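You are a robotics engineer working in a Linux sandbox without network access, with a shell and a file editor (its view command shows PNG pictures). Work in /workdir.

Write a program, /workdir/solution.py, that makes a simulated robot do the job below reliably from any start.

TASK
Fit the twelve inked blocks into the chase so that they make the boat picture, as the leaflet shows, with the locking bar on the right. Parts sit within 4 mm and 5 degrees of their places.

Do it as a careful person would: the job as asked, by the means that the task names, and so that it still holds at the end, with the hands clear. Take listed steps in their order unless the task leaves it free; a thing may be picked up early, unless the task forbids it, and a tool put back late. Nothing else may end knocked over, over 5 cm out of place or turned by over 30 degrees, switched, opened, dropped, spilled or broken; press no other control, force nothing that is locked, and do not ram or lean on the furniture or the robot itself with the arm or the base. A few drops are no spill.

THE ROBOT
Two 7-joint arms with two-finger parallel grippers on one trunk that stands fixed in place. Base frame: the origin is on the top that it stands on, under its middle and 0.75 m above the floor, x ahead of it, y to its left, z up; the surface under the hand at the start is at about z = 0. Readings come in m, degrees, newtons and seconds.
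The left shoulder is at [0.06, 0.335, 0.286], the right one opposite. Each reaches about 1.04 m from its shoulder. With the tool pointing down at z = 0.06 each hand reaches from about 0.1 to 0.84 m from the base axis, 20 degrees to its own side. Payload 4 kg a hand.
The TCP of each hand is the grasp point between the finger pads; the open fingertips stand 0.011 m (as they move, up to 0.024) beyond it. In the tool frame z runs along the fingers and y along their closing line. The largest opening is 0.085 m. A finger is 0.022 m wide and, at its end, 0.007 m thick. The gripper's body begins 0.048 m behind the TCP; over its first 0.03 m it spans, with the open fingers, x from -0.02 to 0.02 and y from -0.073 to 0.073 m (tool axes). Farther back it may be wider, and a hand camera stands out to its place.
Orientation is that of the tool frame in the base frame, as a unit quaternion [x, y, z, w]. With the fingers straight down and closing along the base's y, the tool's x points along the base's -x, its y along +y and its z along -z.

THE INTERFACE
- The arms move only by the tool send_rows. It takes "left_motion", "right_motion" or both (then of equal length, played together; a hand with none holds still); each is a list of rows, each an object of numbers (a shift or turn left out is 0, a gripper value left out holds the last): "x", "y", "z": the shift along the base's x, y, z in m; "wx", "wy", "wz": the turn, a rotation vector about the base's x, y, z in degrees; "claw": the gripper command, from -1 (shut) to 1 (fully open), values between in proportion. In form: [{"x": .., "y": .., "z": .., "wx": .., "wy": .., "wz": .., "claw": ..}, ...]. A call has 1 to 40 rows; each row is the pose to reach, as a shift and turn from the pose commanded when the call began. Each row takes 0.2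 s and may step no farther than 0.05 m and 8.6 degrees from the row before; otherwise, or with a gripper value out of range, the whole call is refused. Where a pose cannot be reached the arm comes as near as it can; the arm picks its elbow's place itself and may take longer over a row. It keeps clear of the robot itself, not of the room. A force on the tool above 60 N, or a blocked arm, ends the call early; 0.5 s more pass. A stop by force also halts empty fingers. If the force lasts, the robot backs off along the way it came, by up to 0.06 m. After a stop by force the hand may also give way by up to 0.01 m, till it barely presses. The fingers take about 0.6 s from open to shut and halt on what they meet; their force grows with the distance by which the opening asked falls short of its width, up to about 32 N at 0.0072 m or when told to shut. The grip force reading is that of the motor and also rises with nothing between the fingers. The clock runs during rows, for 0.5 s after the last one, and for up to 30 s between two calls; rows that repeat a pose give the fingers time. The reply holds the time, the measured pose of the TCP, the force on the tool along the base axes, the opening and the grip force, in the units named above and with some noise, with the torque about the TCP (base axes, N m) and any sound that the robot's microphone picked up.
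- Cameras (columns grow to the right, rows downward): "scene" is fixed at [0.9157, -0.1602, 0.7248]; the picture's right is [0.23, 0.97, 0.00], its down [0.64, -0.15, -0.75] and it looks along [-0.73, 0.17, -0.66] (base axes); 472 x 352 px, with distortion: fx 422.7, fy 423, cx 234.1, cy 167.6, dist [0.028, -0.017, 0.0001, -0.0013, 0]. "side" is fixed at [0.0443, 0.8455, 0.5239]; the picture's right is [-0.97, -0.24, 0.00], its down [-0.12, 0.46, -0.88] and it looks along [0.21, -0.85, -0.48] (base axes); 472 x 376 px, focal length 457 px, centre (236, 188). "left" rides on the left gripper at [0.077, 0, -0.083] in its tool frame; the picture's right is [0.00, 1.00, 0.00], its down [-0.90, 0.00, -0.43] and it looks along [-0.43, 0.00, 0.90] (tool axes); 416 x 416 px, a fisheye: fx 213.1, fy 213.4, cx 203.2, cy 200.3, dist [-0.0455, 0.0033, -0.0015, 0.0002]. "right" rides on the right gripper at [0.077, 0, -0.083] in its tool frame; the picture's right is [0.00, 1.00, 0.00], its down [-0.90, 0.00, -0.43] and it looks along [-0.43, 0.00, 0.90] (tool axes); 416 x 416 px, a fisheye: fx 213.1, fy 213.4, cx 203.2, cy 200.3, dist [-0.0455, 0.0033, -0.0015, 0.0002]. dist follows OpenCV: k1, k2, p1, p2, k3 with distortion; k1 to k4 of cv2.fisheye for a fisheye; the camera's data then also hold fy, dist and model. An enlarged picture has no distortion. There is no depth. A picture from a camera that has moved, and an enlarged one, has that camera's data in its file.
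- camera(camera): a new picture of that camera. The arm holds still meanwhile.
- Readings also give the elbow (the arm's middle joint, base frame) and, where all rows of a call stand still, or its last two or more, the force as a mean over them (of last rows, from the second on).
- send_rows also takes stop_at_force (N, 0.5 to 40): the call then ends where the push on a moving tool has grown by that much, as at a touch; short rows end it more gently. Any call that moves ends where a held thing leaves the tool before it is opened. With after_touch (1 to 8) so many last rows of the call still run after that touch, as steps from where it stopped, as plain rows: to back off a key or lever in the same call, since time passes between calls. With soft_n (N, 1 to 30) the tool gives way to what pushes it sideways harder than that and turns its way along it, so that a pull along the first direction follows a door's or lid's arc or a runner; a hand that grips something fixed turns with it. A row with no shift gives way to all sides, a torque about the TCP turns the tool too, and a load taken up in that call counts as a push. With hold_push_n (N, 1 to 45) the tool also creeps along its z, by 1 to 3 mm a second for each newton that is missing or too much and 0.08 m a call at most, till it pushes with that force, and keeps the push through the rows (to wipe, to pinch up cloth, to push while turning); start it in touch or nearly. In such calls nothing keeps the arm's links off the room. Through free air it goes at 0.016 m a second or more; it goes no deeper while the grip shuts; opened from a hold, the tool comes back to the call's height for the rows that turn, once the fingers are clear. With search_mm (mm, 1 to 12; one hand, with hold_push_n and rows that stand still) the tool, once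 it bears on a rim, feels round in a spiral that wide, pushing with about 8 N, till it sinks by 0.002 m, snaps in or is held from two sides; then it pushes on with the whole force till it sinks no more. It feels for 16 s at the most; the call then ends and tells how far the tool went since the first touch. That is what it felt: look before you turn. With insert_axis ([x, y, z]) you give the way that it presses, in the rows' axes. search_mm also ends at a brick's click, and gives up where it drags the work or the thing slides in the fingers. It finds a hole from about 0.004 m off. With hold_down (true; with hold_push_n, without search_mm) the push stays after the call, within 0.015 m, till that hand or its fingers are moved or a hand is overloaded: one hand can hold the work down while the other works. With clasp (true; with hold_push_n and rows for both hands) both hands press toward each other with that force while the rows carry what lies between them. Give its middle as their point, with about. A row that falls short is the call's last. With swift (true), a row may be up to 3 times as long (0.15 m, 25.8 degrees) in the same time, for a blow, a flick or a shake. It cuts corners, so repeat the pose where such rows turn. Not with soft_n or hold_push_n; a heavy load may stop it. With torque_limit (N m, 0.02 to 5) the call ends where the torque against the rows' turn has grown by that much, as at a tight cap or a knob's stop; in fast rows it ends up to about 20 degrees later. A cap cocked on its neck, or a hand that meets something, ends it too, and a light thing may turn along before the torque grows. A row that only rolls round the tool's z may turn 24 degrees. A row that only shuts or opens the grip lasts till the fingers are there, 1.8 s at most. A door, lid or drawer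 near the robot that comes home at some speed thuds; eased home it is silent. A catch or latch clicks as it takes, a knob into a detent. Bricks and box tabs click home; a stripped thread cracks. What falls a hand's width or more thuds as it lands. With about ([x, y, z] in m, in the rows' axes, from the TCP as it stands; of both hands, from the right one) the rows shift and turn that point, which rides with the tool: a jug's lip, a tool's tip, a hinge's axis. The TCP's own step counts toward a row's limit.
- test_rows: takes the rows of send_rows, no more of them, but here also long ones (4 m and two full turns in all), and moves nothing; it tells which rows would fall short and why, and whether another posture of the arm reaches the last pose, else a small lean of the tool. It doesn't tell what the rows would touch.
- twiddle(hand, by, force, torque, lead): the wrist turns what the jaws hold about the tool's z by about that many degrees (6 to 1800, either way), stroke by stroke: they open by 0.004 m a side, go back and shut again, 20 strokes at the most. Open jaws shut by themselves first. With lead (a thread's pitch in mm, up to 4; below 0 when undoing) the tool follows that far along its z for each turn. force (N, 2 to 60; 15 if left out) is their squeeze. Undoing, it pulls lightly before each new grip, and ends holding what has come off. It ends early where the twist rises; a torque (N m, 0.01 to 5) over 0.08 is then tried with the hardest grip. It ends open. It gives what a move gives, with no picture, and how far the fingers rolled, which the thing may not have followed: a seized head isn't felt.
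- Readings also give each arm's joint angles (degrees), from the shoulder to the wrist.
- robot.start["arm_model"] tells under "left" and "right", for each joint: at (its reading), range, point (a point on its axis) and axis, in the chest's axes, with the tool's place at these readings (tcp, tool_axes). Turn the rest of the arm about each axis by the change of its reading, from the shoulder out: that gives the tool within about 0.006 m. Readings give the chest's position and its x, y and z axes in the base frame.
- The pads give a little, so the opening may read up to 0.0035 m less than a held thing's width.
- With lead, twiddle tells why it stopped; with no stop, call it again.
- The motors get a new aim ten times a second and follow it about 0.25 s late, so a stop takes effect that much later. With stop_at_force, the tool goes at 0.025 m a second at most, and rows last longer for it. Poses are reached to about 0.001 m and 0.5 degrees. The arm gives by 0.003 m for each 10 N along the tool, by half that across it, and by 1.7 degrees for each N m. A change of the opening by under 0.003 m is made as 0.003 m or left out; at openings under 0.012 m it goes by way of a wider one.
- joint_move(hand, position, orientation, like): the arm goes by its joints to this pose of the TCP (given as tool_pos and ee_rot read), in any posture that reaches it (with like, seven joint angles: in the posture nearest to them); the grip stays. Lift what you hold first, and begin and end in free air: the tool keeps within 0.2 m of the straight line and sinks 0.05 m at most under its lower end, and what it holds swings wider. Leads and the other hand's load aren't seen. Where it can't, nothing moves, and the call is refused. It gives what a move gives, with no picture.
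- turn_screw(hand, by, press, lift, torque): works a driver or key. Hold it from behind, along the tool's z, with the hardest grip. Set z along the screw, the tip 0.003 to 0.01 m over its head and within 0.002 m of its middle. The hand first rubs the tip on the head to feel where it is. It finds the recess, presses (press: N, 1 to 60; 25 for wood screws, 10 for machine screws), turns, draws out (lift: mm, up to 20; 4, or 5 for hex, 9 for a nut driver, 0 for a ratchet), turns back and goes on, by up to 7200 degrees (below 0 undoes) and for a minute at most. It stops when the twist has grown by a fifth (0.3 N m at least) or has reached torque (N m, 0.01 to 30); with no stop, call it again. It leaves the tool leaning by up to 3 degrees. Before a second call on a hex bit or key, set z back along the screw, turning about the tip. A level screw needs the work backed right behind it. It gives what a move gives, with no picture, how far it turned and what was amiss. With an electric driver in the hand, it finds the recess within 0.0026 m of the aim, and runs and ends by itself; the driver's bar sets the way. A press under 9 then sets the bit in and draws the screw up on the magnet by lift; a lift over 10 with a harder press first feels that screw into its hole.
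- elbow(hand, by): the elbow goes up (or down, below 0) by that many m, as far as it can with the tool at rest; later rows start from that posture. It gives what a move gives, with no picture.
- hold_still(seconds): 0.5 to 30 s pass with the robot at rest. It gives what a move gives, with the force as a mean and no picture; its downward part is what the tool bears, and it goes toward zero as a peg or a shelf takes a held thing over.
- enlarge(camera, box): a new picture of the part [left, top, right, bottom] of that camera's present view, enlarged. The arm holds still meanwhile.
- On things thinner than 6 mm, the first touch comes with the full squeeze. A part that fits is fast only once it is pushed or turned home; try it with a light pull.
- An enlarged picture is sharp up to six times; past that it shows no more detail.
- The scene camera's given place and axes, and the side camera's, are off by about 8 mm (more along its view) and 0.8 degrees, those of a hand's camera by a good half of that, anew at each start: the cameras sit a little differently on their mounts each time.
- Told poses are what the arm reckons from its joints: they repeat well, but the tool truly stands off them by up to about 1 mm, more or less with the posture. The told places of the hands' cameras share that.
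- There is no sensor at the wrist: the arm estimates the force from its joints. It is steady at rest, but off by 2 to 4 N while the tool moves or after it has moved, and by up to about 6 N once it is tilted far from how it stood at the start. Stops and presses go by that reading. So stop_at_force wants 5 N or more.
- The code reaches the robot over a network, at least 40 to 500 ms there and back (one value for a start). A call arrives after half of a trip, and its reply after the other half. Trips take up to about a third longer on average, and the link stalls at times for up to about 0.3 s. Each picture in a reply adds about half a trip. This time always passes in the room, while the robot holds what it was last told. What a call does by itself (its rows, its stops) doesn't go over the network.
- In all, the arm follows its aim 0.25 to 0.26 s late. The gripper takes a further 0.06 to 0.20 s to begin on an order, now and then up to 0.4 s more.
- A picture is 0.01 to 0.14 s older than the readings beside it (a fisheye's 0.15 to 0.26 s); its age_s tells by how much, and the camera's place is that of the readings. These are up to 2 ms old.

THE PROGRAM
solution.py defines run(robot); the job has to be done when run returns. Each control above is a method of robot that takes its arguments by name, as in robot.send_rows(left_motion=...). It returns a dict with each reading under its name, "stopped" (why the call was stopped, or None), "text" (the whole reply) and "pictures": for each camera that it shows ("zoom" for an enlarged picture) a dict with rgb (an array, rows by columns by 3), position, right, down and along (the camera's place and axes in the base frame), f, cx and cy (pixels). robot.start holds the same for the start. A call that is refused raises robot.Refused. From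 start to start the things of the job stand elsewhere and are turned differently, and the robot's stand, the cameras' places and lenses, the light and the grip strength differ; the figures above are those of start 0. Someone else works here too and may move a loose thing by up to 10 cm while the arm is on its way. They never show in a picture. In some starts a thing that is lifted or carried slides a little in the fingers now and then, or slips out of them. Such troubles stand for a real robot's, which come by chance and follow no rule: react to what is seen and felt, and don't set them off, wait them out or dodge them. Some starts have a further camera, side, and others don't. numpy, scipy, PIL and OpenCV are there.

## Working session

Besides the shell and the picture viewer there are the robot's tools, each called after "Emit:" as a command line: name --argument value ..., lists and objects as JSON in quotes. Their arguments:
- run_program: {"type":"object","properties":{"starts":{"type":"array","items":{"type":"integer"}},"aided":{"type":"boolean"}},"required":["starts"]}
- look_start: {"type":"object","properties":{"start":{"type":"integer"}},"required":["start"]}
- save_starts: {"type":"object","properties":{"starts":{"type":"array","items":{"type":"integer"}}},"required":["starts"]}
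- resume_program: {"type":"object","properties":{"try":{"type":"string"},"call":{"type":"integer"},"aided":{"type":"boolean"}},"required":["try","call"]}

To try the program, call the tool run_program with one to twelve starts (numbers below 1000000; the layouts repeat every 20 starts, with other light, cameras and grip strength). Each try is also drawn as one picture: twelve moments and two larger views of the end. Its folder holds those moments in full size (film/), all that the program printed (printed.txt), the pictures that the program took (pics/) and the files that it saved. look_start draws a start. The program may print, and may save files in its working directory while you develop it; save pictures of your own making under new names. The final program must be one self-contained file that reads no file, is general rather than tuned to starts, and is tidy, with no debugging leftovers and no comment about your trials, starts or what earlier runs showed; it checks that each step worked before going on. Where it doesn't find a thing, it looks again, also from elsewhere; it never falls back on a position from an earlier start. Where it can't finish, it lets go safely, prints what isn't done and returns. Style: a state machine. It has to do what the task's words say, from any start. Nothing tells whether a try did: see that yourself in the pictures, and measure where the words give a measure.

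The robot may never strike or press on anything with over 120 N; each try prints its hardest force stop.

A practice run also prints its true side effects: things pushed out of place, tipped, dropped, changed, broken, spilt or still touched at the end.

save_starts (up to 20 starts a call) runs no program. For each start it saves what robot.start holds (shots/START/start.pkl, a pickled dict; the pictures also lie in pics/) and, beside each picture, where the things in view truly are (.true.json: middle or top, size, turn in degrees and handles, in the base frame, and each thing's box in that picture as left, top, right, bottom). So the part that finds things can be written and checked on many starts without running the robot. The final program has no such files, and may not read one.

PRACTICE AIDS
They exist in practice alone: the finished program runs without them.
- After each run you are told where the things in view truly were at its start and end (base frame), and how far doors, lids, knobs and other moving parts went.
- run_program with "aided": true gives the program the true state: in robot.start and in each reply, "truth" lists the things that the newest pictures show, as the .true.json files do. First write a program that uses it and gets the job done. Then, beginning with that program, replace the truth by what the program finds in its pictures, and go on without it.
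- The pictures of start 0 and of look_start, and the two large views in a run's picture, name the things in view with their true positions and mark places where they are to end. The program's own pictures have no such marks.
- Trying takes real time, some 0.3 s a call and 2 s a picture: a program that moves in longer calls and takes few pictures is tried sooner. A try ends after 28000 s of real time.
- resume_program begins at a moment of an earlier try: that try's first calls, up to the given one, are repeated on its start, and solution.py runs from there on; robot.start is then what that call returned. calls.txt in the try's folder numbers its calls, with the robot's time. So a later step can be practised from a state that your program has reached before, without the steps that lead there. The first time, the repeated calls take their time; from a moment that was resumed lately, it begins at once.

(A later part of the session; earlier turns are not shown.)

```bash
cd /workdir && cat src/1_model.py src/2_vision.py
```

```text
"""Fit the twelve woodcut blocks and the locking bar into the printing chase.

The hand cameras find the chase and the parts by their colours and edges. Each part is
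taken by its top few millimetres, so that the fingers stay above its neighbours. It is
lowered beside them, pushed against them, let go and then looked at.

Lengths are in millimetres and angles in degrees. A pose is a 4 x 4 matrix. The frame of
a part, and of the chase, lies in its top face: x to the right of the picture, y to its
back, z up.
"""
from collections import Counter, namedtuple
from contextlib import suppress
from enum import Enum, auto
from itertools import product

import cv2
import numpy as np
from scipy.ndimage import gaussian_filter1d
from scipy.optimize import least_squares
from scipy.spatial.transform import Rotation

# --------------------------------------------------------------------------- poses

UP = np.array([0.0, 0.0, 1.0])
FINGERS_DOWN = np.diag([-1.0, 1.0, -1.0, 1.0])


def shift(x=0.0, y=0.0, z=0.0):
    pose = np.eye(4)
    pose[:3, 3] = x, y, z
    return pose


def turn(x=0.0, y=0.0, z=0.0):
    pose = np.eye(4)
    pose[:3, :3] = Rotation.from_rotvec([x, y, z], degrees=True).as_matrix()
    return pose


def from_vector(vector):
    return shift(*vector[:3]) @ turn(*vector[3:])


def to_vector(pose):
    return np.r_[pose[:3, 3], Rotation.from_matrix(pose[:3, :3]).as_rotvec(degrees=True)]


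def inverse(pose):
    return np.linalg.inv(pose)


def apply(pose, points):
    return np.asarray(points) @ pose[:3, :3].T + pose[:3, 3]


def unit(vectors):
    return vectors / np.maximum(np.linalg.norm(vectors, axis=-1, keepdims=True), 1e-9)


def difference(a, b):
    """Distance and angle between two poses."""
    vector = to_vector(inverse(a) @ b)
    return np.linalg.norm(vector[:3]), np.linalg.norm(vector[3:])


def swing(a, b):
    """The shortest rotation vector that brings one direction onto the other."""
    axis = np.cross(a, b) + [1e-7, 0, 0]
    return unit(axis) * np.degrees(np.arctan2(np.linalg.norm(axis), a @ b))


def lean_and_yaw(pose):
    """Split a rotation into a turn about the vertical and the lean that follows it."""
    lean = swing(UP, pose[:3, 2])
    upright = turn(*-lean) @ pose
    return lean, np.degrees(np.arctan2(upright[1, 0], upright[0, 0]))


def tilt_of(pose):
    return np.degrees(np.arccos(np.clip(pose[2, 2], -1, 1)))


def levelled(pose):
    return shift(*pose[:3, 3]) @ turn(z=lean_and_yaw(pose)[1])


# --------------------------------------------------------------------------- things


def rectangle(left, right, front, back):
    return np.array([[left, front], [right, front], [right, back], [left, back]], float)


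def side_normals(corners):
    along = unit(np.roll(corners, -1, axis=0) - corners)
    return np.c_[along[:, 1], -along[:, 0]]


def inset(corners, by):
    after = side_normals(corners)
    before = np.roll(after, 1, axis=0)
    return corners - by * (before + after) / (1 + (before * after).sum(1))[:, None]


def centroid(corners):
    moments = cv2.moments(np.float32(corners))
    return np.array([moments["m10"], moments["m01"]]) / moments["m00"]


def at_height(corners, z):
    return np.c_[corners, np.full(len(corners), z)]


class Solid:
    """An upright convex prism, placed by a pose."""

    def __init__(self, pose, corners, low, high):
        normals = side_normals(corners)
        local = np.r_[at_height(normals, 0), [UP, -UP]]
        self.normals = local @ pose[:3, :3].T
        self.limits = np.r_[(normals * corners).sum(1), high, -low] + self.normals @ pose[:3, 3]

    def clearance(self, points):
        return (points @ self.normals.T - self.limits).max(1)

    def hides(self, eye, points, margin):
        """Which of the points lie behind this solid, grown by the margin."""
        start = self.normals @ eye - self.limits - margin
        rate = (points - eye) @ self.normals.T
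        crossing = -start / np.where(np.abs(rate) < 1e-9, 1e-9, rate)
        enter = np.where(rate < 0, crossing, 0).max(1)
        leave = np.where(rate >= 0, crossing, 1).min(1)
        return enter < np.minimum(leave, 1 - 4.0 / np.linalg.norm(points - eye, axis=1))


PICTURE_MIDDLE = np.array([97.0, 69.0])
PLAY = 0.15             # each part is this much smaller, all round, than its field
RIM = 12.0              # width of the chase's rim
FLOOR = -10.0           # heights in the chase's frame
BOARD = -14.0
TABLE = -26.0
BLOCK_TOP = 12.0
OPENING = rectangle(-97.5, 97.5, -69.5, 69.5)
OUTSIDE = inset(OPENING, -RIM)
WALLS = [np.array([OUTSIDE[i - 1], OUTSIDE[i], OPENING[i], OPENING[i - 1]])
         for i in range(4)]     # left, front, right, back
LABELS = (rectangle(-25, 25, -80.1, -70.5), rectangle(98.4, 108, -25, 25))
BOARD_AREA = rectangle(-440, 440, -105, 165)
TRIM = 8.0              # the board's wooden edging
WORK_AREA = rectangle(-560, 560, -260, 205)
LEAFLET = shift(0, 185, TABLE) @ turn(x=-26)    # it stands behind the board and leans back


class Part:
    """A block or the bar: its shape, its colour and its place in the chase.

    The colour is (log red/green, log blue/green, log brightness), with the chase's floor
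    as grey. The ink covers the top and a band round the upper end of the sides. blur is
    how far the outline that a camera sees may lie off the true one.
    """

    def __init__(self, name, row, field, colour, height=22.0, band=7.0, mast=None, blur=0.4):
        field = np.array(field, float) - PICTURE_MIDDLE
        middle = centroid(field)
        self.name, self.row, self.height, self.band, self.mast = name, row, height, band, mast
        self.colour, self.blur = np.array(colour), blur
        self.corners = inset(field - middle, PLAY)
        self.normals = side_normals(self.corners)
        self.radius = np.linalg.norm(self.corners, axis=1).max()
        self.place = shift(*middle, FLOOR + height)
        self.middle = -height / 2 * UP
        self.vertices = np.r_[at_height(self.corners, 0.0), at_height(self.corners, -height)]

    def solid(self, pose):
        return Solid(pose, self.corners, -self.height, 0.0)

    def top(self, pose):
        return apply(pose, self.vertices[:4])

    def heights(self, pose):
        return apply(pose, self.vertices)[:, 2]


# In the leaflet's order: front row, middle row, back row, locking bar.
BLOCKS = [
    Part("sea", 0, [(0, 0), (52, 0), (36, 44), (0, 44)], (-0.26, 0.56, 4.6)),
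    Part("hull", 0, [(52, 0), (118, 0), (138, 44), (36, 44)], (0.96, -0.22, 4.45)),
    Part("wake", 0, [(118, 0), (180, 0), (180, 44), (138, 44)], (-0.68, -0.09, 4.5)),
    Part("headland", 1, [(0, 44), (42, 44), (62, 92), (0, 92)], (-0.42, -0.68, 4.5)),
    Part("jib", 1, [(42, 44), (88, 44), (88, 92), (62, 92)], (0.06, -0.10, 5.3), mast=3.0),
    Part("sail", 1, [(88, 44), (140, 44), (116, 92), (88, 92)], (0.66, -0.89, 4.6)),
    Part("hill", 1, [(140, 44), (180, 44), (180, 92), (116, 92)], (0.35, 0.58, 4.6)),
    Part("cloud", 2, [(0, 92), (30, 92), (38, 138), (0, 138)], (0.0, 0.01, 4.75)),
    Part("dawn sky", 2, [(30, 92), (62, 92), (81, 138), (38, 138)], (0.46, 0.08, 5.1)),
    Part("topsail", 2, [(62, 92), (116, 92), (93, 138), (81, 138)], (0.40, -0.28, 4.45)),
    Part("gull", 2, [(116, 92), (146, 92), (136, 138), (93, 138)], (-0.35, 0.19, 5.05)),
    Part("sun", 2, [(146, 92), (180, 92), (180, 138), (136, 138)], (0.23, -1.2, 4.8)),
]
BAR = Part("locking bar", 3, rectangle(180, 194, 0, 138), (0.33, -0.49, 4.8), 20.0, 20.0, blur=0.7)
PARTS = BLOCKS + [BAR]
WOOD = np.array([0.23, -0.37, 4.6])


def chase_walls(chase):
    return [Solid(chase, wall, BOARD, 0.0) for wall in WALLS]


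class Ground:
    """What a part can rest on: the table, the board, the chase and the other parts."""

    def __init__(self, chase, poses):
        self.chase, self.poses = chase, poses
        self.table, self.board, self.floor = chase[2, 3] + np.array([TABLE, BOARD, FLOOR])

    def beyond(self, area, pose):
        """How far a pose's origin lies outside an area of the chase's frame."""
        spot = apply(inverse(self.chase), pose[:3, 3])[:2]
        return ((spot - area) * side_normals(area)).sum(1).max()

    def holds(self, pose):
        return self.beyond(WORK_AREA, pose) < 0

    def neighbours(self, part, pose, within):
        return [other for other, place in self.poses.items() if other is not part
                and np.linalg.norm(place[:2, 3] - pose[:2, 3]) < within]

    def levels(self, part, pose):
        """The heights at which the part's foot may lie flat near this pose."""
        levels = [self.table] * bool(self.beyond(BOARD_AREA, pose) > -10)
        if self.beyond(BOARD_AREA, pose) < 10 and self.beyond(OUTSIDE, pose) > -10:
            levels.append(self.board)
        if self.beyond(OUTSIDE, pose) < 10:
            levels += [self.floor] + [self.chase[2, 3]] * bool(self.beyond(OPENING, pose) > -20)
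        return levels + [self.poses[other][2, 3] for other in self.neighbours(part, pose, 35)[:1]]

    def uneven(self, part, pose):
        """Whether there is anything near this pose for the part to lean on."""
        return bool(-8 < self.beyond(BOARD_AREA, pose) < part.radius + 8
                    or self.beyond(OUTSIDE, pose) < part.radius
                    or self.neighbours(part, pose, part.radius + 20))

    def bears(self, part, pose):
        return self.table - 12 < part.heights(pose).min() < self.chase[2, 3] + BLOCK_TOP + 5

    def taken(self, part, pose):
        """Whether another part is known to be there."""
        spots = apply(pose, [part.middle, (0, 0, 0)])
        return any(other.solid(self.poses[other]).clearance(spots).min() < 3
                   for other in self.neighbours(part, pose, 90))


def fingertip(gap):
    """How far the fingertips stand beyond the grasp point at this opening."""
    return np.interp(gap, [0, 14, 30, 38, 46.5, 53, 60.5, 72, 85],
                     [23.8, 24.2, 23.7, 22.9, 21.6, 20.5, 18.9, 15.7, 10.9])


def finger_solids(tool, gap):
    """The gripper, as far as it can stand in its own camera's view."""
    tip, half = fingertip(gap), gap / 2
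    solids = [Solid(tool, rectangle(-20, 20, -45, 45), -80, -54)]
    for mirror in (np.eye(4), turn(z=180)):
        solids += [Solid(tool @ mirror, rectangle(-11, 11, half + 0.8, half + 9), tip - 40, tip),
                   Solid(tool @ mirror, rectangle(-12, 12, half + 4, half + 22), tip - 45, tip - 10),
                   Solid(tool @ mirror, rectangle(-20, 20, half + 2, 75), -80, tip - 35)]
    return solids


# --------------------------------------------------------------------------- pictures


Face = namedtuple("Face", "spots colours")


def camera_pose(picture):
    pose = shift(*np.asarray(picture["position"]) * 1000)
    axes = np.array([picture["right"], picture["down"], picture["along"]]).T
    pose[:3, :3] = Rotation.from_matrix(axes).as_matrix()
    return pose


class View:
    """An enlarged picture of a hand camera, with that camera's corrections."""

    def __init__(self, picture, tool, gap, mount=np.eye(4), cast=np.zeros(3)):
        self.rgb = np.float32(picture["rgb"])
        self.focal, self.centre = picture["f"], np.array([picture["cx"], picture["cy"]])
        self.told, self.tool, self.cast = camera_pose(picture), tool, cast
        self.fingers = finger_solids(tool, gap)
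        self.correct(mount)

    def correct(self, mount):
        self.camera = self.told @ mount
        self.eye = self.camera[:3, 3]

    def local(self, points):
        return (points - self.eye) @ self.camera[:3, :3]

    def project(self, points):
        local = self.local(points)
        return self.focal * local[..., :2] / np.maximum(local[..., 2:], 1.0) + self.centre

    def pixel_size(self, point):
        return max(self.local(point)[2], 1.0) / self.focal

    def contains(self, pixels, border=0.0):
        limit = np.array(self.rgb.shape[1::-1]) - 1 - border
        return ((pixels >= border) & (pixels <= limit)).all(-1)

    def sample(self, pixels):
        return cv2.remap(self.rgb, np.float32(pixels), None, cv2.INTER_LINEAR,
                         borderMode=cv2.BORDER_REPLICATE)

    def colour(self, rgb):
        logs = np.log(rgb + 8.0)
        return np.stack([logs[..., 0] - logs[..., 1], logs[..., 2] - logs[..., 1],
                         logs.mean(-1)], -1) - self.cast

    def sees(self, points, solids=()):
        seen = self.contains(self.project(points), 4.0)
        for solid in self.fingers + list(solids):
            seen &= ~solid.hides(self.eye, points, 0.6)
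        return seen

    def face(self, pose, corners, solids=()):
        """Visible spots all over a flat face and their colours, or None if it is hidden."""
        a, b = (grid.reshape(-1, 1) for grid in np.meshgrid(*[np.linspace(0.08, 0.92, 13)] * 2))
        spots = at_height((corners[0] * (1 - a) + corners[1] * a) * (1 - b)
                          + (corners[3] * (1 - a) + corners[2] * a) * b, 0.0)
        spots = spots[self.sees(apply(pose, spots), solids)]
        if len(spots) < 30:
            return None
        return Face(spots, self.colour(self.sample(self.project(apply(pose, spots))[None])[0]))

    def from_above(self, z, size=1.0, reach=330.0):
        """The picture laid onto a level plane: image, where it is valid, and its origin."""
        height, width = self.rgb.shape[:2]
        pixels = np.array([[0, 0], [width, 0], [width, height], [0, height]])
        rays = at_height((pixels - self.centre) / self.focal, 1.0) @ self.camera[:3, :3].T
        spots = rays[:, :2] * (self.eye[2] - z) / np.maximum(-rays[:, 2:], 0.05)
        spots = self.eye[:2] + np.clip(spots, -reach, reach)
        origin, end = spots.min(0), spots.max(0) + 8 * size
        xs, ys = np.meshgrid(np.arange(origin[0], end[0], size), np.arange(origin[1], end[1], size))
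        pixels = self.project(np.stack([xs, ys, np.full_like(xs, z)], -1))
        blur = 0.4 * size / self.pixel_size(np.r_[(origin + end) / 2, z])
        image = cv2.remap(cv2.GaussianBlur(self.rgb, (0, 0), max(blur, 0.3)), np.float32(pixels),
                          None, cv2.INTER_LINEAR, borderMode=cv2.BORDER_REPLICATE)
        return np.uint8(image), self.contains(pixels), origin


def colour_error(colour, wanted):
    """How unlike the wanted one a colour is; up to about 3 it may be the same."""
    red, blue, bright = np.moveaxis(colour - wanted, -1, 0)
    hue, strength = unit(wanted[:2]), np.linalg.norm(wanted[:2])
    paler = (red * hue[0] + blue * hue[1]) / (0.05 + 0.17 * strength)
    other = (blue * hue[0] - red * hue[1]) / (0.05 + 0.06 * strength)
    return np.sqrt(paler ** 2 + other ** 2 + (bright / 0.3) ** 2)


# --------------------------------------------------------------------------- edges

INK, PLAIN, DARKER = range(3)
NUDGES = [from_vector(0.01 * axis) for axis in np.eye(6)]
Edges = namedtuple("Edges", "points along outward kind line")
Found = namedtuple("Found", "view points normals pixels weights lines")
Sighting = namedtuple("Sighting", "pose support coverage detail", defaults=(0.0, 0.0, 0.0))
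< truncated lines 367-591 >
... in (0.09, 0.18, 0.36)]
    patches = []
    for mask in masks:
        mask = cv2.morphologyEx(mask * valid, cv2.MORPH_OPEN, disc(5))
        count, labels, stats, _ = cv2.connectedComponentsWithStats(mask, connectivity=4)
        for label in range(1, count):
            left, top, width, height, area = stats[label]
            if 200 < area < 4800 and max(width, height) < 170:
                rows, columns = np.nonzero(labels[top:top + height, left:left + width] == label)
                hull = cv2.convexHull(np.int32(np.c_[columns + left, rows + top]))[:, 0] + origin
                rgb = np.median(image[rows + top, columns + left], axis=0)
                patches.append(Patch(hull, view.colour(rgb)))
    return patches


def likely_poses(part, patch, z):
    """Level poses at which the part's outline resembles the patch, with their misfits."""
    middle = centroid(patch.hull)
    seen = ((patch.hull - middle) @ COMPASS.T).max(0)
    model = (part.corners @ COMPASS.T).max(0)
    errors = np.array([np.std(seen - np.roll(model, step)) for step in range(len(COMPASS))])
    errors += 0.3 * max(abs(seen.mean() + 2 - model.mean()) - 2, 0)
    dips = np.flatnonzero((errors <= np.roll(errors, 1)) & (errors < np.roll(errors, -1)))
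    return [(errors[step], shift(*middle, z) @ turn(z=np.degrees(BEARINGS[step])))
            for step in dips if errors[step] < min(errors.min() + 1.2, 0.15 * part.radius)]


def along_ray(view, pose, z):
    """The pose, moved along the line of sight to that height."""
    ray = pose[:3, 3] - view.eye
    return shift(*ray * (z - pose[2, 3]) / ray[2]) @ pose


def refine(view, part, starts, ground, solids=()):
    """The best fit from these rough poses: lying flat if that will do, else leaning."""
    fits = [Sighting(starts[0])]
    for start in starts:
        for level in ground.levels(part, start):
            flat = along_ray(view, levelled(start), level + part.height)
            fits.append(fit_part(view, part, flat, LYING, solids))
    best = max(fits, key=merit)
    if merit(best) > 0.92:
        return best
    leans = [(8, 0), (-8, 0)] if part is BAR else 20 * COMPASS[::24]
    spread = (30, 30, 12, 25, FIXED if part is BAR else 25, 30)     # one view hides the bar's roll
    for start in starts[:3]:
        if ground.uneven(part, start):
            for guess in [start] + [levelled(start) @ turn(*lean) for lean in leans]:
                fit = fit_part(view, part, guess, spread, solids)
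                apart = np.abs(part.top(fit.pose) - part.top(best.pose))[:, 2].max() > 4
                if (tilt_of(fit.pose) < 50 and ground.bears(part, fit.pose)
                        and merit(fit) > max(merit(best) + (0.08 if apart else 0.25), 0.8)):
                    fits.append(fit)
    return max(fits, key=merit)


def search(view, parts, ground, solids=()):
    """Sightings of those of the parts that the picture shows anywhere."""
    z = ground.board + BLOCKS[0].height
    patches = find_patches(view, parts, z)
    sightings = {}
    for part in parts:
        guesses = sorted((guess for patch in patches if colour_error(patch.colour, part.colour) < 3.2
                          for guess in likely_poses(part, patch, z)), key=lambda guess: guess[0])
        starts = []
        for _, pose in guesses:
            if ground.holds(pose) and all(np.any(np.greater(difference(pose, start), (4, 12)))
                                          for start in starts):
                starts.append(pose)
        if starts:
            best = refine(view, part, starts[:6], ground, solids)
            if merit(best) > (SURE if ground.taken(part, best.pose) else 0.6):
                sightings[part] = best
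    return sightings


def fit_held(view, part, expected):
    """The pose of a part between the fingers: as it was taken, unless it has slid or swung."""
    def held(along, across, depth, pitch, roll):
        """Six numbers in the part's frame, from those along and across the finger pads."""
        return np.array([across, along, depth, pitch, roll, 0] if part is BAR
                        else [along, across, depth, roll, pitch, 0])

    yaw = [0, 0, 0, 0, 0, 1.5]
    firm = fit_part(view, part, expected, held(6, 1, FIXED, FIXED, 1.5) + yaw)
    if merit(firm) > 0.92:
        return firm
    spread = held(6, 1, 1 if part is BAR else 4, 15, 1.5) + yaw
    fits = [fit_part(view, part, expected @ from_vector(held(slide, 0, drop, pitch, 0)), spread)
            for slide, drop, pitch in product((0, 7, -7), (0, -3), (0, 6, -6, 18, -18))]
    return max(fits + [firm], key=lambda fit: merit(fit) + 0.06 * (fit is firm))


def calibrate(views, z):
    """The camera's offset on its mount and the chase's pose, from several views of the chase."""
    seen = [(view, pose) for view in views if (pose := find_chase(view, z)) is not None]
    if len(seen) < len(views) - 1:
        return None
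    found = [find_edges(view, pose, chase_edges(True), 1.2) for view, pose in seen]
    first = seen[0][1]
    values = np.r_[np.zeros(6), first[:2, 3], lean_and_yaw(first)[1]]

    def unpack(values):
        return from_vector(values[:6]), shift(*values[6:8], z) @ turn(z=values[8])

    def residuals(values):
        mount, pose = unpack(values)
        errors = [values[:3] / 2, values[3:6] * 5]
        for edges in found:
            edges.view.correct(mount)
            errors.append(misfit(pose, edges) * edges.weights)
        return np.concatenate(errors)

    values = least_squares(residuals, values).x
    values = least_squares(residuals, values, loss="soft_l1", f_scale=0.4).x
    if np.median(np.abs(residuals(values))) > 0.8 or np.any(np.abs(values[:6]) > [25] * 3 + [3] * 3):
        return None
    return unpack(values)


# --------------------------------------------------------------------------- fallen parts
# A part that has fallen may lie on any face. It is found by laying its whole body, with the
# ink and the bare wood, over several pictures.

Skin = namedtuple("Skin", "points normals areas inked")


def skin_of(part, spacing):
    """Points all over the part's surface, about its middle."""
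    def band(side, upper, lower):
        start, end = part.corners[side], part.corners[(side + 1) % 4]
        return np.r_[at_height([end, start], upper), at_height([start, end], lower)]

    faces = [(part.vertices[:4], True), (part.vertices[:3:-1], part is BAR)]
    faces += [(band(side, 0.0, -part.band), True) for side in range(4)]
    faces += [(band(side, -part.band, -part.height), False) for side in range(4) if part is not BAR]
    rows = []
    for (p, q, r, s), inked in faces:
        counts = [max(1, round(np.linalg.norm(edge) / 2 / spacing)) for edge in (q - p + r - s, s - p + r - q)]
        for a, b in product(*[(np.arange(count) + 0.5) / count for count in counts]):
            near, far = p + (q - p) * a, s + (r - s) * a
            normal = np.cross((q - p) * (1 - b) + (r - s) * b, far - near) / np.prod(counts)
            rows.append((near + (far - near) * b - part.middle, unit(normal), np.linalg.norm(normal), inked))
    return Skin(*(np.array(column) for column in zip(*rows)))


class Evidence:
    """How much each pixel of a view speaks for bare wood and for a part's ink (-1 to 1)."""

    def __init__(self, view, part, ground):
        self.view, self.part = view, part
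        self.pixel = view.pixel_size(view.camera[:3, 2] * (ground.board - view.eye[2]) / view.camera[2, 2] + view.eye)
        telling = min(1.0, 0.1 + (np.linalg.norm(part.colour[:2]) / 0.35) ** 2)    # grey says little
        colours = view.colour(np.float32(cv2.medianBlur(np.uint8(view.rgb), 3)))
        colours[..., 2] = np.maximum(colours[..., 2], 4.4)                          # nor does shade
        wood, ink = (colour_error(colours * [1, 1, 0.5], (wanted - 0.1 * UP) * [1, 1, 0.5])
                     for wanted in (WOOD, part.colour))
        self.maps = np.clip(1.5 * np.array([np.minimum(1.9, ink + 0.4) - wood if telling > 0.9 else 1.9 - wood,
                                            np.minimum(2.2, wood + 0.4) - ink]), -1, 1)
        self.maps[1] = np.minimum(self.maps[1], telling)
        known = self.known_wood(ground)
        self.maps[0][known] = np.minimum(self.maps[0][known], 0)
        if colour_error(WOOD, part.colour) < 4:
            self.maps[1][known] = np.minimum(self.maps[1][known], 0)
        rows, columns = np.mgrid[:view.rgb.shape[0]:4, :view.rgb.shape[1]:4]
        rays = at_height((np.c_[columns.ravel(), rows.ravel()] - view.centre) / view.focal, 1.0)
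        points = apply(view.camera, 300 * rays)
        hidden = np.any([solid.hides(view.eye, points, 2.0) for solid in view.fingers], axis=0)
        self.maps *= 1 - cv2.resize(np.float32(hidden.reshape(rows.shape)), view.rgb.shape[1::-1])

    def known_wood(self, ground):
        """The pixels at which other things of a wooden colour are known to be."""
        mask = np.zeros(self.view.rgb.shape[:2], np.uint8)

        def paint(points, value=1):
            if self.view.local(points)[:, 2].min() > 20:
                cv2.fillConvexPoly(mask, cv2.convexHull(np.int32(self.view.project(points))), value)

        outer, inner = inset(BOARD_AREA, -2), inset(BOARD_AREA, TRIM + 2)
        for i in range(4):
            pieces = np.linspace(np.c_[outer[i - 1], inner[i - 1]].T, np.c_[outer[i], inner[i]].T, 20)
            for ends in zip(pieces, pieces[1:]):
                paint(apply(ground.chase, np.r_[at_height(np.r_[ends], BOARD), at_height(np.r_[ends], TABLE)]))
        for label in LABELS:
            paint(apply(ground.chase, at_height(inset(label, -2), 0.0)))
        others = [(other, pose) for other, pose in ground.poses.items() if other is not self.part]
        for other, pose in others:
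            paint(apply(pose, other.middle + 1.1 * (other.vertices - other.middle)))
        for other, pose in others:
            if colour_error(WOOD, other.colour) > 4:
                paint(other.top(pose), 0)
        return mask > 0

    def blurred(self, by):
        return np.pad([cv2.GaussianBlur(layer, (0, 0), by / self.pixel) for layer in self.maps],
                      ((0, 0), (1, 1), (1, 1)))

    def read(self, maps, layer, points):
        pixels = np.clip(self.view.project(points) + 1.5, 0, np.array(maps.shape[:0:-1]) - 1).astype(int)
        return maps[layer, pixels[..., 1], pixels[..., 0]]

    def weigh(self, maps, skin, rotations, middles):
        """For each pose of the body, the evidence that it covers, in the units of its area."""
        points = skin.points @ rotations.transpose(0, 2, 1) + middles[:, None]
        rays = self.view.eye - points
        facing = np.maximum((rays * (skin.normals @ rotations.transpose(0, 2, 1))).sum(2), 0)
        weights = skin.areas * facing / np.linalg.norm(rays, axis=2)
        return (weights * self.read(maps, skin.inked.astype(int), points)).sum(1)

    def suspects(self, z):
        """Points at that height where the picture shows unexplained wood or ink."""
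        mask = cv2.morphologyEx(np.uint8(self.maps.max(0) > 0.5), cv2.MORPH_CLOSE, disc(3))
        mask = cv2.morphologyEx(mask, cv2.MORPH_OPEN, disc(int(7 / self.pixel)))
        _, _, stats, centres = cv2.connectedComponentsWithStats(mask)
        rays = at_height((centres - self.view.centre) / self.view.focal, 1.0)
        return [along_ray(self.view, shift(*apply(self.view.camera, ray)), z)[:3, 3]
                for ray, area in zip(rays[1:], stats[1:, 4] * self.pixel ** 2) if 200 < area < 9000]


def fit_frame(views, part, start, solids, spread=(4, 4, 4, 8, 8, 8)):
    """The pose near start at which all edges of the part's body fit the pictures, and the
    share of them that is borne out."""
    rings = [at_height(part.corners, -depth) for depth in {0.0, part.band, part.height}]
    lines = [(ring[i - 1], ring[i], ring[i], PLAIN) for ring in rings for i in range(4)]
    lines += [(top, foot, top, PLAIN) for top, foot in zip(part.vertices, part.vertices[4:])]
    edges, pose = sample_lines(lines, 3.0), start
    for reach in (2.5, 1.5, 1.0):
        founds = [find_edges(view, pose, edges, reach, [*solids, part.solid(pose)]) for view in views]
        founds = [found for found in founds if found is not None]
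        if not founds:
            return start, 0.0
        pose = solve_pose(pose, founds, start, spread, max(0.4 * reach, part.blur))
    return pose, np.concatenate([agreement(pose, found, 0.5) for found in founds]).mean()


def fit_body(views, part, point, ground, solids):
    """The part's pose near a point, in whatever way it lies, and the share that is borne out."""
    evidence = [Evidence(view, part, ground) for view in views]
    random = np.random.default_rng(0)
    reach = np.arange(-1, 1.01, 0.1)
    grid = point + np.array(list(product(reach * part.radius, reach * part.radius, reach * 30))) + 15 * UP
    filled = sum(each.read(np.maximum(*each.blurred(6.0))[None], 0, grid) for each in evidence)
    middle = grid[filled > filled.max() - 0.15 * len(views)].mean(0)
    rotations = Rotation.random(3000, random_state=random).as_matrix()
    middles = np.tile(middle, (len(rotations), 1))
    for spacing, keep, step, rounds in ((7, 150, 4.0, 3), (6, 50, 2.5, 4), (4, 16, 1.3, 8)):
        skin, maps = skin_of(part, spacing), [each.blurred(spacing / 3) for each in evidence]

        def scores(rotations, middles):
            return sum(each.weigh(layers, skin, rotations, middles) for each, layers in zip(evidence, maps))

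        best = np.argsort(-scores(rotations, middles))[:keep]
        rotations, middles = rotations[best], middles[best]
        for _ in range(rounds):
            count = 1200 // keep // (1 + (spacing < 5))
            changes = random.normal(0, step, (keep, count, 6)) * random.uniform(0, 1, (keep, count, 6)) ** 2 * 2
            changes[:, 0] = 0
            spins = changes[..., 3:] / [part.radius, 12 if part is BAR else part.radius, part.radius]
            rotations = np.repeat(rotations, count, 0) @ Rotation.from_rotvec(spins.reshape(-1, 3)).as_matrix()
            middles = (middles[:, None] + changes[..., :3]).reshape(-1, 3)
            values = scores(rotations, middles).reshape(keep, count)
            best = np.arange(keep) * count + values.argmax(1)
            rotations, middles = rotations[best], middles[best]
    fits = []
    for rotation, middle, value in zip(rotations, middles, values.max(1) / len(views)):
        pose = np.r_[np.c_[rotation, middle], [[0, 0, 0, 1]]]
        pose = pose @ turn(y=180 * (part is BAR and pose[2, 2] < 0)) @ shift(*-part.middle)
        pose, share = fit_frame(views, part, pose, solids)
        fits.append((share + 2 * value / skin.areas.sum(), pose))
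    pose = max(fits, key=lambda fit: fit[0])[1]
    spins = range(0, 360, 180 if part is BAR else 10)      # colours tell little about this turn
    return max((fit_frame(views, part, pose @ turn(z=spin), solids) for spin in spins), key=lambda fit: fit[1])
```

```bash
cd /workdir && sed -n 95,330p src/2_vision.py
```

```text
NUDGES = [from_vector(0.01 * axis) for axis in np.eye(6)]
Edges = namedtuple("Edges", "points along outward kind line")
Found = namedtuple("Found", "view points normals pixels weights lines")
Sighting = namedtuple("Sighting", "pose support coverage detail", defaults=(0.0, 0.0, 0.0))


def sample_lines(lines, spacing):
    """Points along lines, each given as (start, end, outward direction, kind of edge)."""
    rows = []
    for number, (start, end, outward, kind) in enumerate(lines):
        length = np.linalg.norm(end - start)
        count = max(2, int(length / spacing))
        gap = min(2.5 / length, 0.3)
        rows += [(start + (end - start) * share, (end - start) / length, outward, kind, number)
                 for share in np.linspace(gap, 1 - gap, count)]
    return Edges(*(np.array(column) for column in zip(*rows)))


def side_pixels(part, pose, view):
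    """For each side of the part, how many pixels a millimetre of its height takes up."""
    middles = at_height(part.corners + np.roll(part.corners, -1, axis=0), 0.0) / 2
    facing = (unit(apply(inverse(pose), view.eye) - middles)[:, :2] * part.normals).sum(1)
    return facing / view.pixel_size(pose[:3, 3])


def part_edges(part, pose, view, lit, kinds):
    """The part's visible edges. The top's colour ends at the INK edges: on the lit sides,
    where the band is as bright as the top, that is the band's lower edge."""
    top = at_height(part.corners, 0.0)
    lines = []
    for side, scale in enumerate(side_pixels(part, pose, view)):
        start, end, outward = top[side], top[(side + 1) % 4], np.r_[part.normals[side], 0.0]
        if INK in kinds and part.mast and side == 1:
            lines.append((start - part.mast * outward, end - part.mast * outward, outward, DARKER))
        elif INK in kinds:
            depth = part.band * (side in lit)
            lines.append((start - depth * UP, end - depth * UP, outward, INK))
        if PLAIN in kinds:
            depths = {0.0, part.band, part.height} if scale * part.band > 3 else {0.0}
            lines += [(start - depth * UP, end - depth * UP, outward, PLAIN) for depth in depths]
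    return sample_lines(lines, 3.0)


def chase_edges(fine):
    """The edges of the labels and, if fine, the stretches of the rim between them."""
    def loop(corners, sign, kind):
        top = at_height(corners, 0.0)
        return [(top[i], top[(i + 1) % 4], sign * normal, kind)
                for i, normal in enumerate(at_height(side_normals(corners), 0.0))]

    labels = sample_lines(loop(LABELS[0], 1, DARKER) + loop(LABELS[1], 1, DARKER), 4.0)
    if not fine:
        return labels
    rim = sample_lines(loop(OPENING, -1, DARKER) + loop(OUTSIDE, 1, PLAIN), 5.0)
    apart = np.linalg.norm(rim.points[:, None] - labels.points, axis=2).min(1) > 6
    rim = rim._replace(line=rim.line + 8)
    return Edges(*(np.r_[a, b[apart]] for a, b in zip(labels, rim)))


def find_edges(view, pose, edges, reach, solids=(), top=None):
    """Search across each visible edge point, up to reach, for the step in colour."""
    points = apply(pose, edges.points)
    seen = view.sees(points, solids)
    edges, points = Edges(*(column[seen] for column in edges)), points[seen]
    if len(points) < 8:
        return None
    pixel = view.pixel_size(points.mean(0))
    pixels = view.project(points)
    along = unit(view.project(points + edges.along @ pose[:3, :3].T) - pixels)
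    normals = np.c_[along[:, 1], -along[:, 0]]
    outward = view.project(points + edges.outward @ pose[:3, :3].T) - pixels
    normals *= np.sign((normals * outward).sum(1))[:, None]

    beside = int(2 * max(2.0, 0.7 / pixel))
    half = int(2 * max(1.5, reach / pixel)) + 1
    steps = np.arange(-half - 3 * beside, half + 3 * beside + 1) / 2
    across = pixels[:, None] + steps[:, None] * normals[:, None]
    profiles = np.mean([view.sample(across + offset * max(1.0, 0.6 / pixel) * along[:, None])
                        for offset in range(-2, 3)], axis=0)
    slopes = 2 * gaussian_filter1d(np.sqrt(profiles + 4), 1.6, axis=1, order=1)
    strength = np.where((edges.kind == DARKER)[:, None], np.maximum(-slopes.sum(2), 0) / 1.7,
                        np.linalg.norm(slopes, axis=2))

    def window(values, offset=0):
        return values[:, 3 * beside + offset:values.shape[1] - 3 * beside + offset]

    peak = (window(strength) > window(strength, -1)) & (window(strength) >= window(strength, 1))
    score = np.minimum(window(strength), 0.5 + 0.2 * window(strength)) * peak
    score *= 1 - 0.5 * (np.arange(-half, half + 1) / half) ** 2
    if top is not None:
        nearest = np.argsort(np.linalg.norm(edges.points[:, None] - top.spots, axis=2), axis=1)[:, :25]
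        error = view.colour(profiles) - np.median(top.colours[nearest], axis=1)[:, None]
        hue = (error[..., :2] ** 2).sum(2) / (
            0.08 + 0.25 * np.linalg.norm(np.median(top.colours, axis=0)[:2])) ** 2
        alike = np.exp(-hue - (error[..., 2] / 0.22) ** 2)
        beyond = np.max([window(alike, k * beside) for k in (1, 2, 3)], axis=0)
        within = np.max([window(alike, -k * beside) for k in (1, 2)], axis=0)
        score *= np.where((edges.kind == INK)[:, None], within * (1.02 - beyond), 0.5)
    rows, best = np.arange(len(points)), score.argmax(1)
    before, at, after = (strength[rows, best + 3 * beside + k] for k in (-1, 0, 1))
    offsets = best - half + np.clip(0.5 * (before - after) / (before - 2 * at + after - 1e-9), -1, 1)
    weights = np.clip((score[rows, best] - 0.015) / 0.08, 0, 1)
    return Found(view, edges.points, normals, pixels + normals * offsets[:, None] / 2, weights, edges.line)


def misfit(pose, found):
    """How many pixels each edge point stands off the edge that was found for it."""
    return ((found.view.project(apply(pose, found.points)) - found.pixels) * found.normals).sum(1)


def solve_pose(pose, founds, prior, spread, tolerance):
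    """Move the pose onto the edges found; the prior holds it within the spread per axis."""
    def misfits(pose):
        return np.concatenate([misfit(pose, found) for found in founds])

    spread, trust = np.asarray(spread, float), np.concatenate([found.weights for found in founds])
    tolerance = max(0.6, tolerance / founds[0].view.pixel_size(pose[:3, 3]))
    for _ in range(4):
        errors = misfits(pose)
        slopes = np.array([misfits(pose @ nudge) - errors for nudge in NUDGES]).T / 0.01
        weights = trust / (1 + (errors / tolerance) ** 2) ** 2 / tolerance ** 2
        normal = slopes.T @ (slopes * weights[:, None]) + np.diag(spread ** -2.0)
        pull = slopes.T @ (errors * weights) + to_vector(inverse(prior) @ pose) / spread ** 2
        pose = pose @ from_vector(-np.linalg.solve(normal, pull))
    return pose


def agreement(pose, found, blur=0.4):
    """For each edge point, how well the picture bears it out (0 to 1)."""
    tolerance = max(0.8, blur / found.view.pixel_size(pose[:3, 3]))
    return found.weights * np.exp(-0.5 * (misfit(pose, found) / tolerance) ** 2)


def fit_outline(view, part, start, prior, spread, reaches, solids, lit):
    pose = start
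    for reach in reaches:
        top = view.face(pose, part.corners, solids)
        if top is None or colour_error(np.median(top.colours, axis=0), part.colour) > 4:
            return Sighting(start)
        edges = part_edges(part, pose, view, lit, (INK, PLAIN) if reach < 1 else (INK,))
        found = find_edges(view, pose, edges, reach, solids, top)
        if found is None:
            return Sighting(start)
        pose = solve_pose(pose, [found], prior, spread, max(0.4 * reach, part.blur))
    outline = part_edges(part, pose, view, lit, (INK,))
    found = find_edges(view, pose, outline, 1.0, solids, top)
    others = find_edges(view, pose, part_edges(part, pose, view, lit, (PLAIN,)), 0.8, solids)
    if found is None or others is None:
        return Sighting(start)
    agreed = agreement(pose, found, part.blur)
    by_side = [agreed[found.lines == line].mean() for line in set(found.lines)]
    return Sighting(pose, (agreed.mean() + np.mean(by_side)) / 2, len(agreed) / len(outline.line),
                    agreement(pose, others, part.blur).mean())


def fit_part(view, part, start, spread, solids=(), reaches=(6, 3, 1.5, 0.8)):
    """The part's pose near start, and how well the picture bears out its edges."""
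    best, lit = fit_outline(view, part, start, start, spread, reaches, solids, ()), ()
    scales = side_pixels(part, best.pose, view)
    for side in np.argsort(-scales):
        if scales[side] * part.band > 1 and best.support > 0.25:
            fit = fit_outline(view, part, best.pose, start, spread, reaches, solids, lit + (side,))
            if merit(fit) > merit(best):
                best, lit = fit, lit + (side,)
    return best


def merit(sighting):
    return (0.75 * sighting.support + 0.25 * sighting.detail) * min(1.0, sighting.coverage / 0.75)


def fit_chase(view, start, spread, reaches, solids=()):
    pose = start
    for reach in reaches:
        found = find_edges(view, pose, chase_edges(reach < 3), reach, solids)
        if found is None:
            return Sighting(start)
        pose = solve_pose(pose, [found], start, spread, 0.4 * reach)
    return Sighting(pose, agreement(pose, found).mean(),
                    len(found.weights) / len(chase_edges(True).line))


# --------------------------------------------------------------------------- searching

SEEN = 0.72             # the merit of a sighting that counts
SURE = 0.88             # and of one that needs no second look
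LIKELY = 0.6            # the share of a fallen part's edges that must be borne out
FIXED = 1e-3
LYING = (30, 30, FIXED, FIXED, FIXED, 30)
BEARINGS = np.radians(np.arange(0, 360, 3))
COMPASS = np.c_[np.cos(BEARINGS), np.sin(BEARINGS)]
Patch = namedtuple("Patch", "hull colour")


def disc(size):
    return cv2.getStructuringElement(cv2.MORPH_ELLIPSE, (size, size))


def find_chase(view, z):
    """The chase's rough pose from its two yellow labels, or None."""
    image, valid, origin = view.from_above(z)
    yellow = cv2.GaussianBlur(np.float32(image[..., :2]).min(2) - image[..., 2], (0, 0), 1.2)
    poses = []
    for threshold in (20, 35, 55):
        mask = cv2.morphologyEx(np.uint8((yellow > threshold) & valid), cv2.MORPH_CLOSE, np.ones((3, 3)))
        boxes = map(cv2.minAreaRect, cv2.findContours(mask, cv2.RETR_LIST, cv2.CHAIN_APPROX_SIMPLE)[0])
        spots = [origin + box[0] for box in boxes if 40 < max(box[1]) < 62 and 4 < min(box[1]) < 17]
        front, side = (label.mean(0) for label in LABELS)
        for a in spots:
            for b in spots:
                if abs(np.linalg.norm(b - a) / np.linalg.norm(side - front) - 1) < 0.12:
                    yaw = np.degrees(np.arctan2(*(b - a)[::-1]) - np.arctan2(*(side - front)[::-1]))
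                    poses.append(shift(*(a + b) / 2, z) @ turn(z=yaw) @ shift(*-(front + side) / 2))
    fits = [fit_chase(view, pose, (20, 20, 20, 1.5, 1.5, 10), (5, 3, 2.5, 1.5, 1)) for pose in poses]
    best = max(fits, key=lambda fit: fit.support, default=None)
    return best.pose if best and best.support > 0.4 else None


def find_patches(view, parts, z):
    """Areas of about a part's size that are even in colour or have one of the parts' inks."""
    image, valid, origin = view.from_above(z)
    colours = view.colour(np.float32(image))
    masks = [cv2.morphologyEx(np.uint8(colour_error(colours, part.colour) < 2.3), cv2.MORPH_CLOSE, disc(9))
             for part in parts]
    image = cv2.medianBlur(image, 7)
    smooth = cv2.GaussianBlur(np.sqrt(np.float32(image) + 4), (0, 0), 0.7)
    smooth += smooth - smooth.mean(2, keepdims=True)
    steepness = np.sqrt(sum((cv2.Sobel(smooth, -1, x, 1 - x) ** 2).sum(2) for x in (0, 1))) / 8
    masks += [np.uint8(steepness < threshold) for threshold in (0.09, 0.18, 0.36)]
    patches = []
    for mask in masks:
        mask = cv2.morphologyEx(mask * valid, cv2.MORPH_OPEN, disc(5))
        count, labels, stats, _ = cv2.connectedComponentsWithStats(mask, connectivity=4)
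        for label in range(1, count):
            left, top, width, height, area = stats[label]
            if 200 < area < 4800 and max(width, height) < 170:
```

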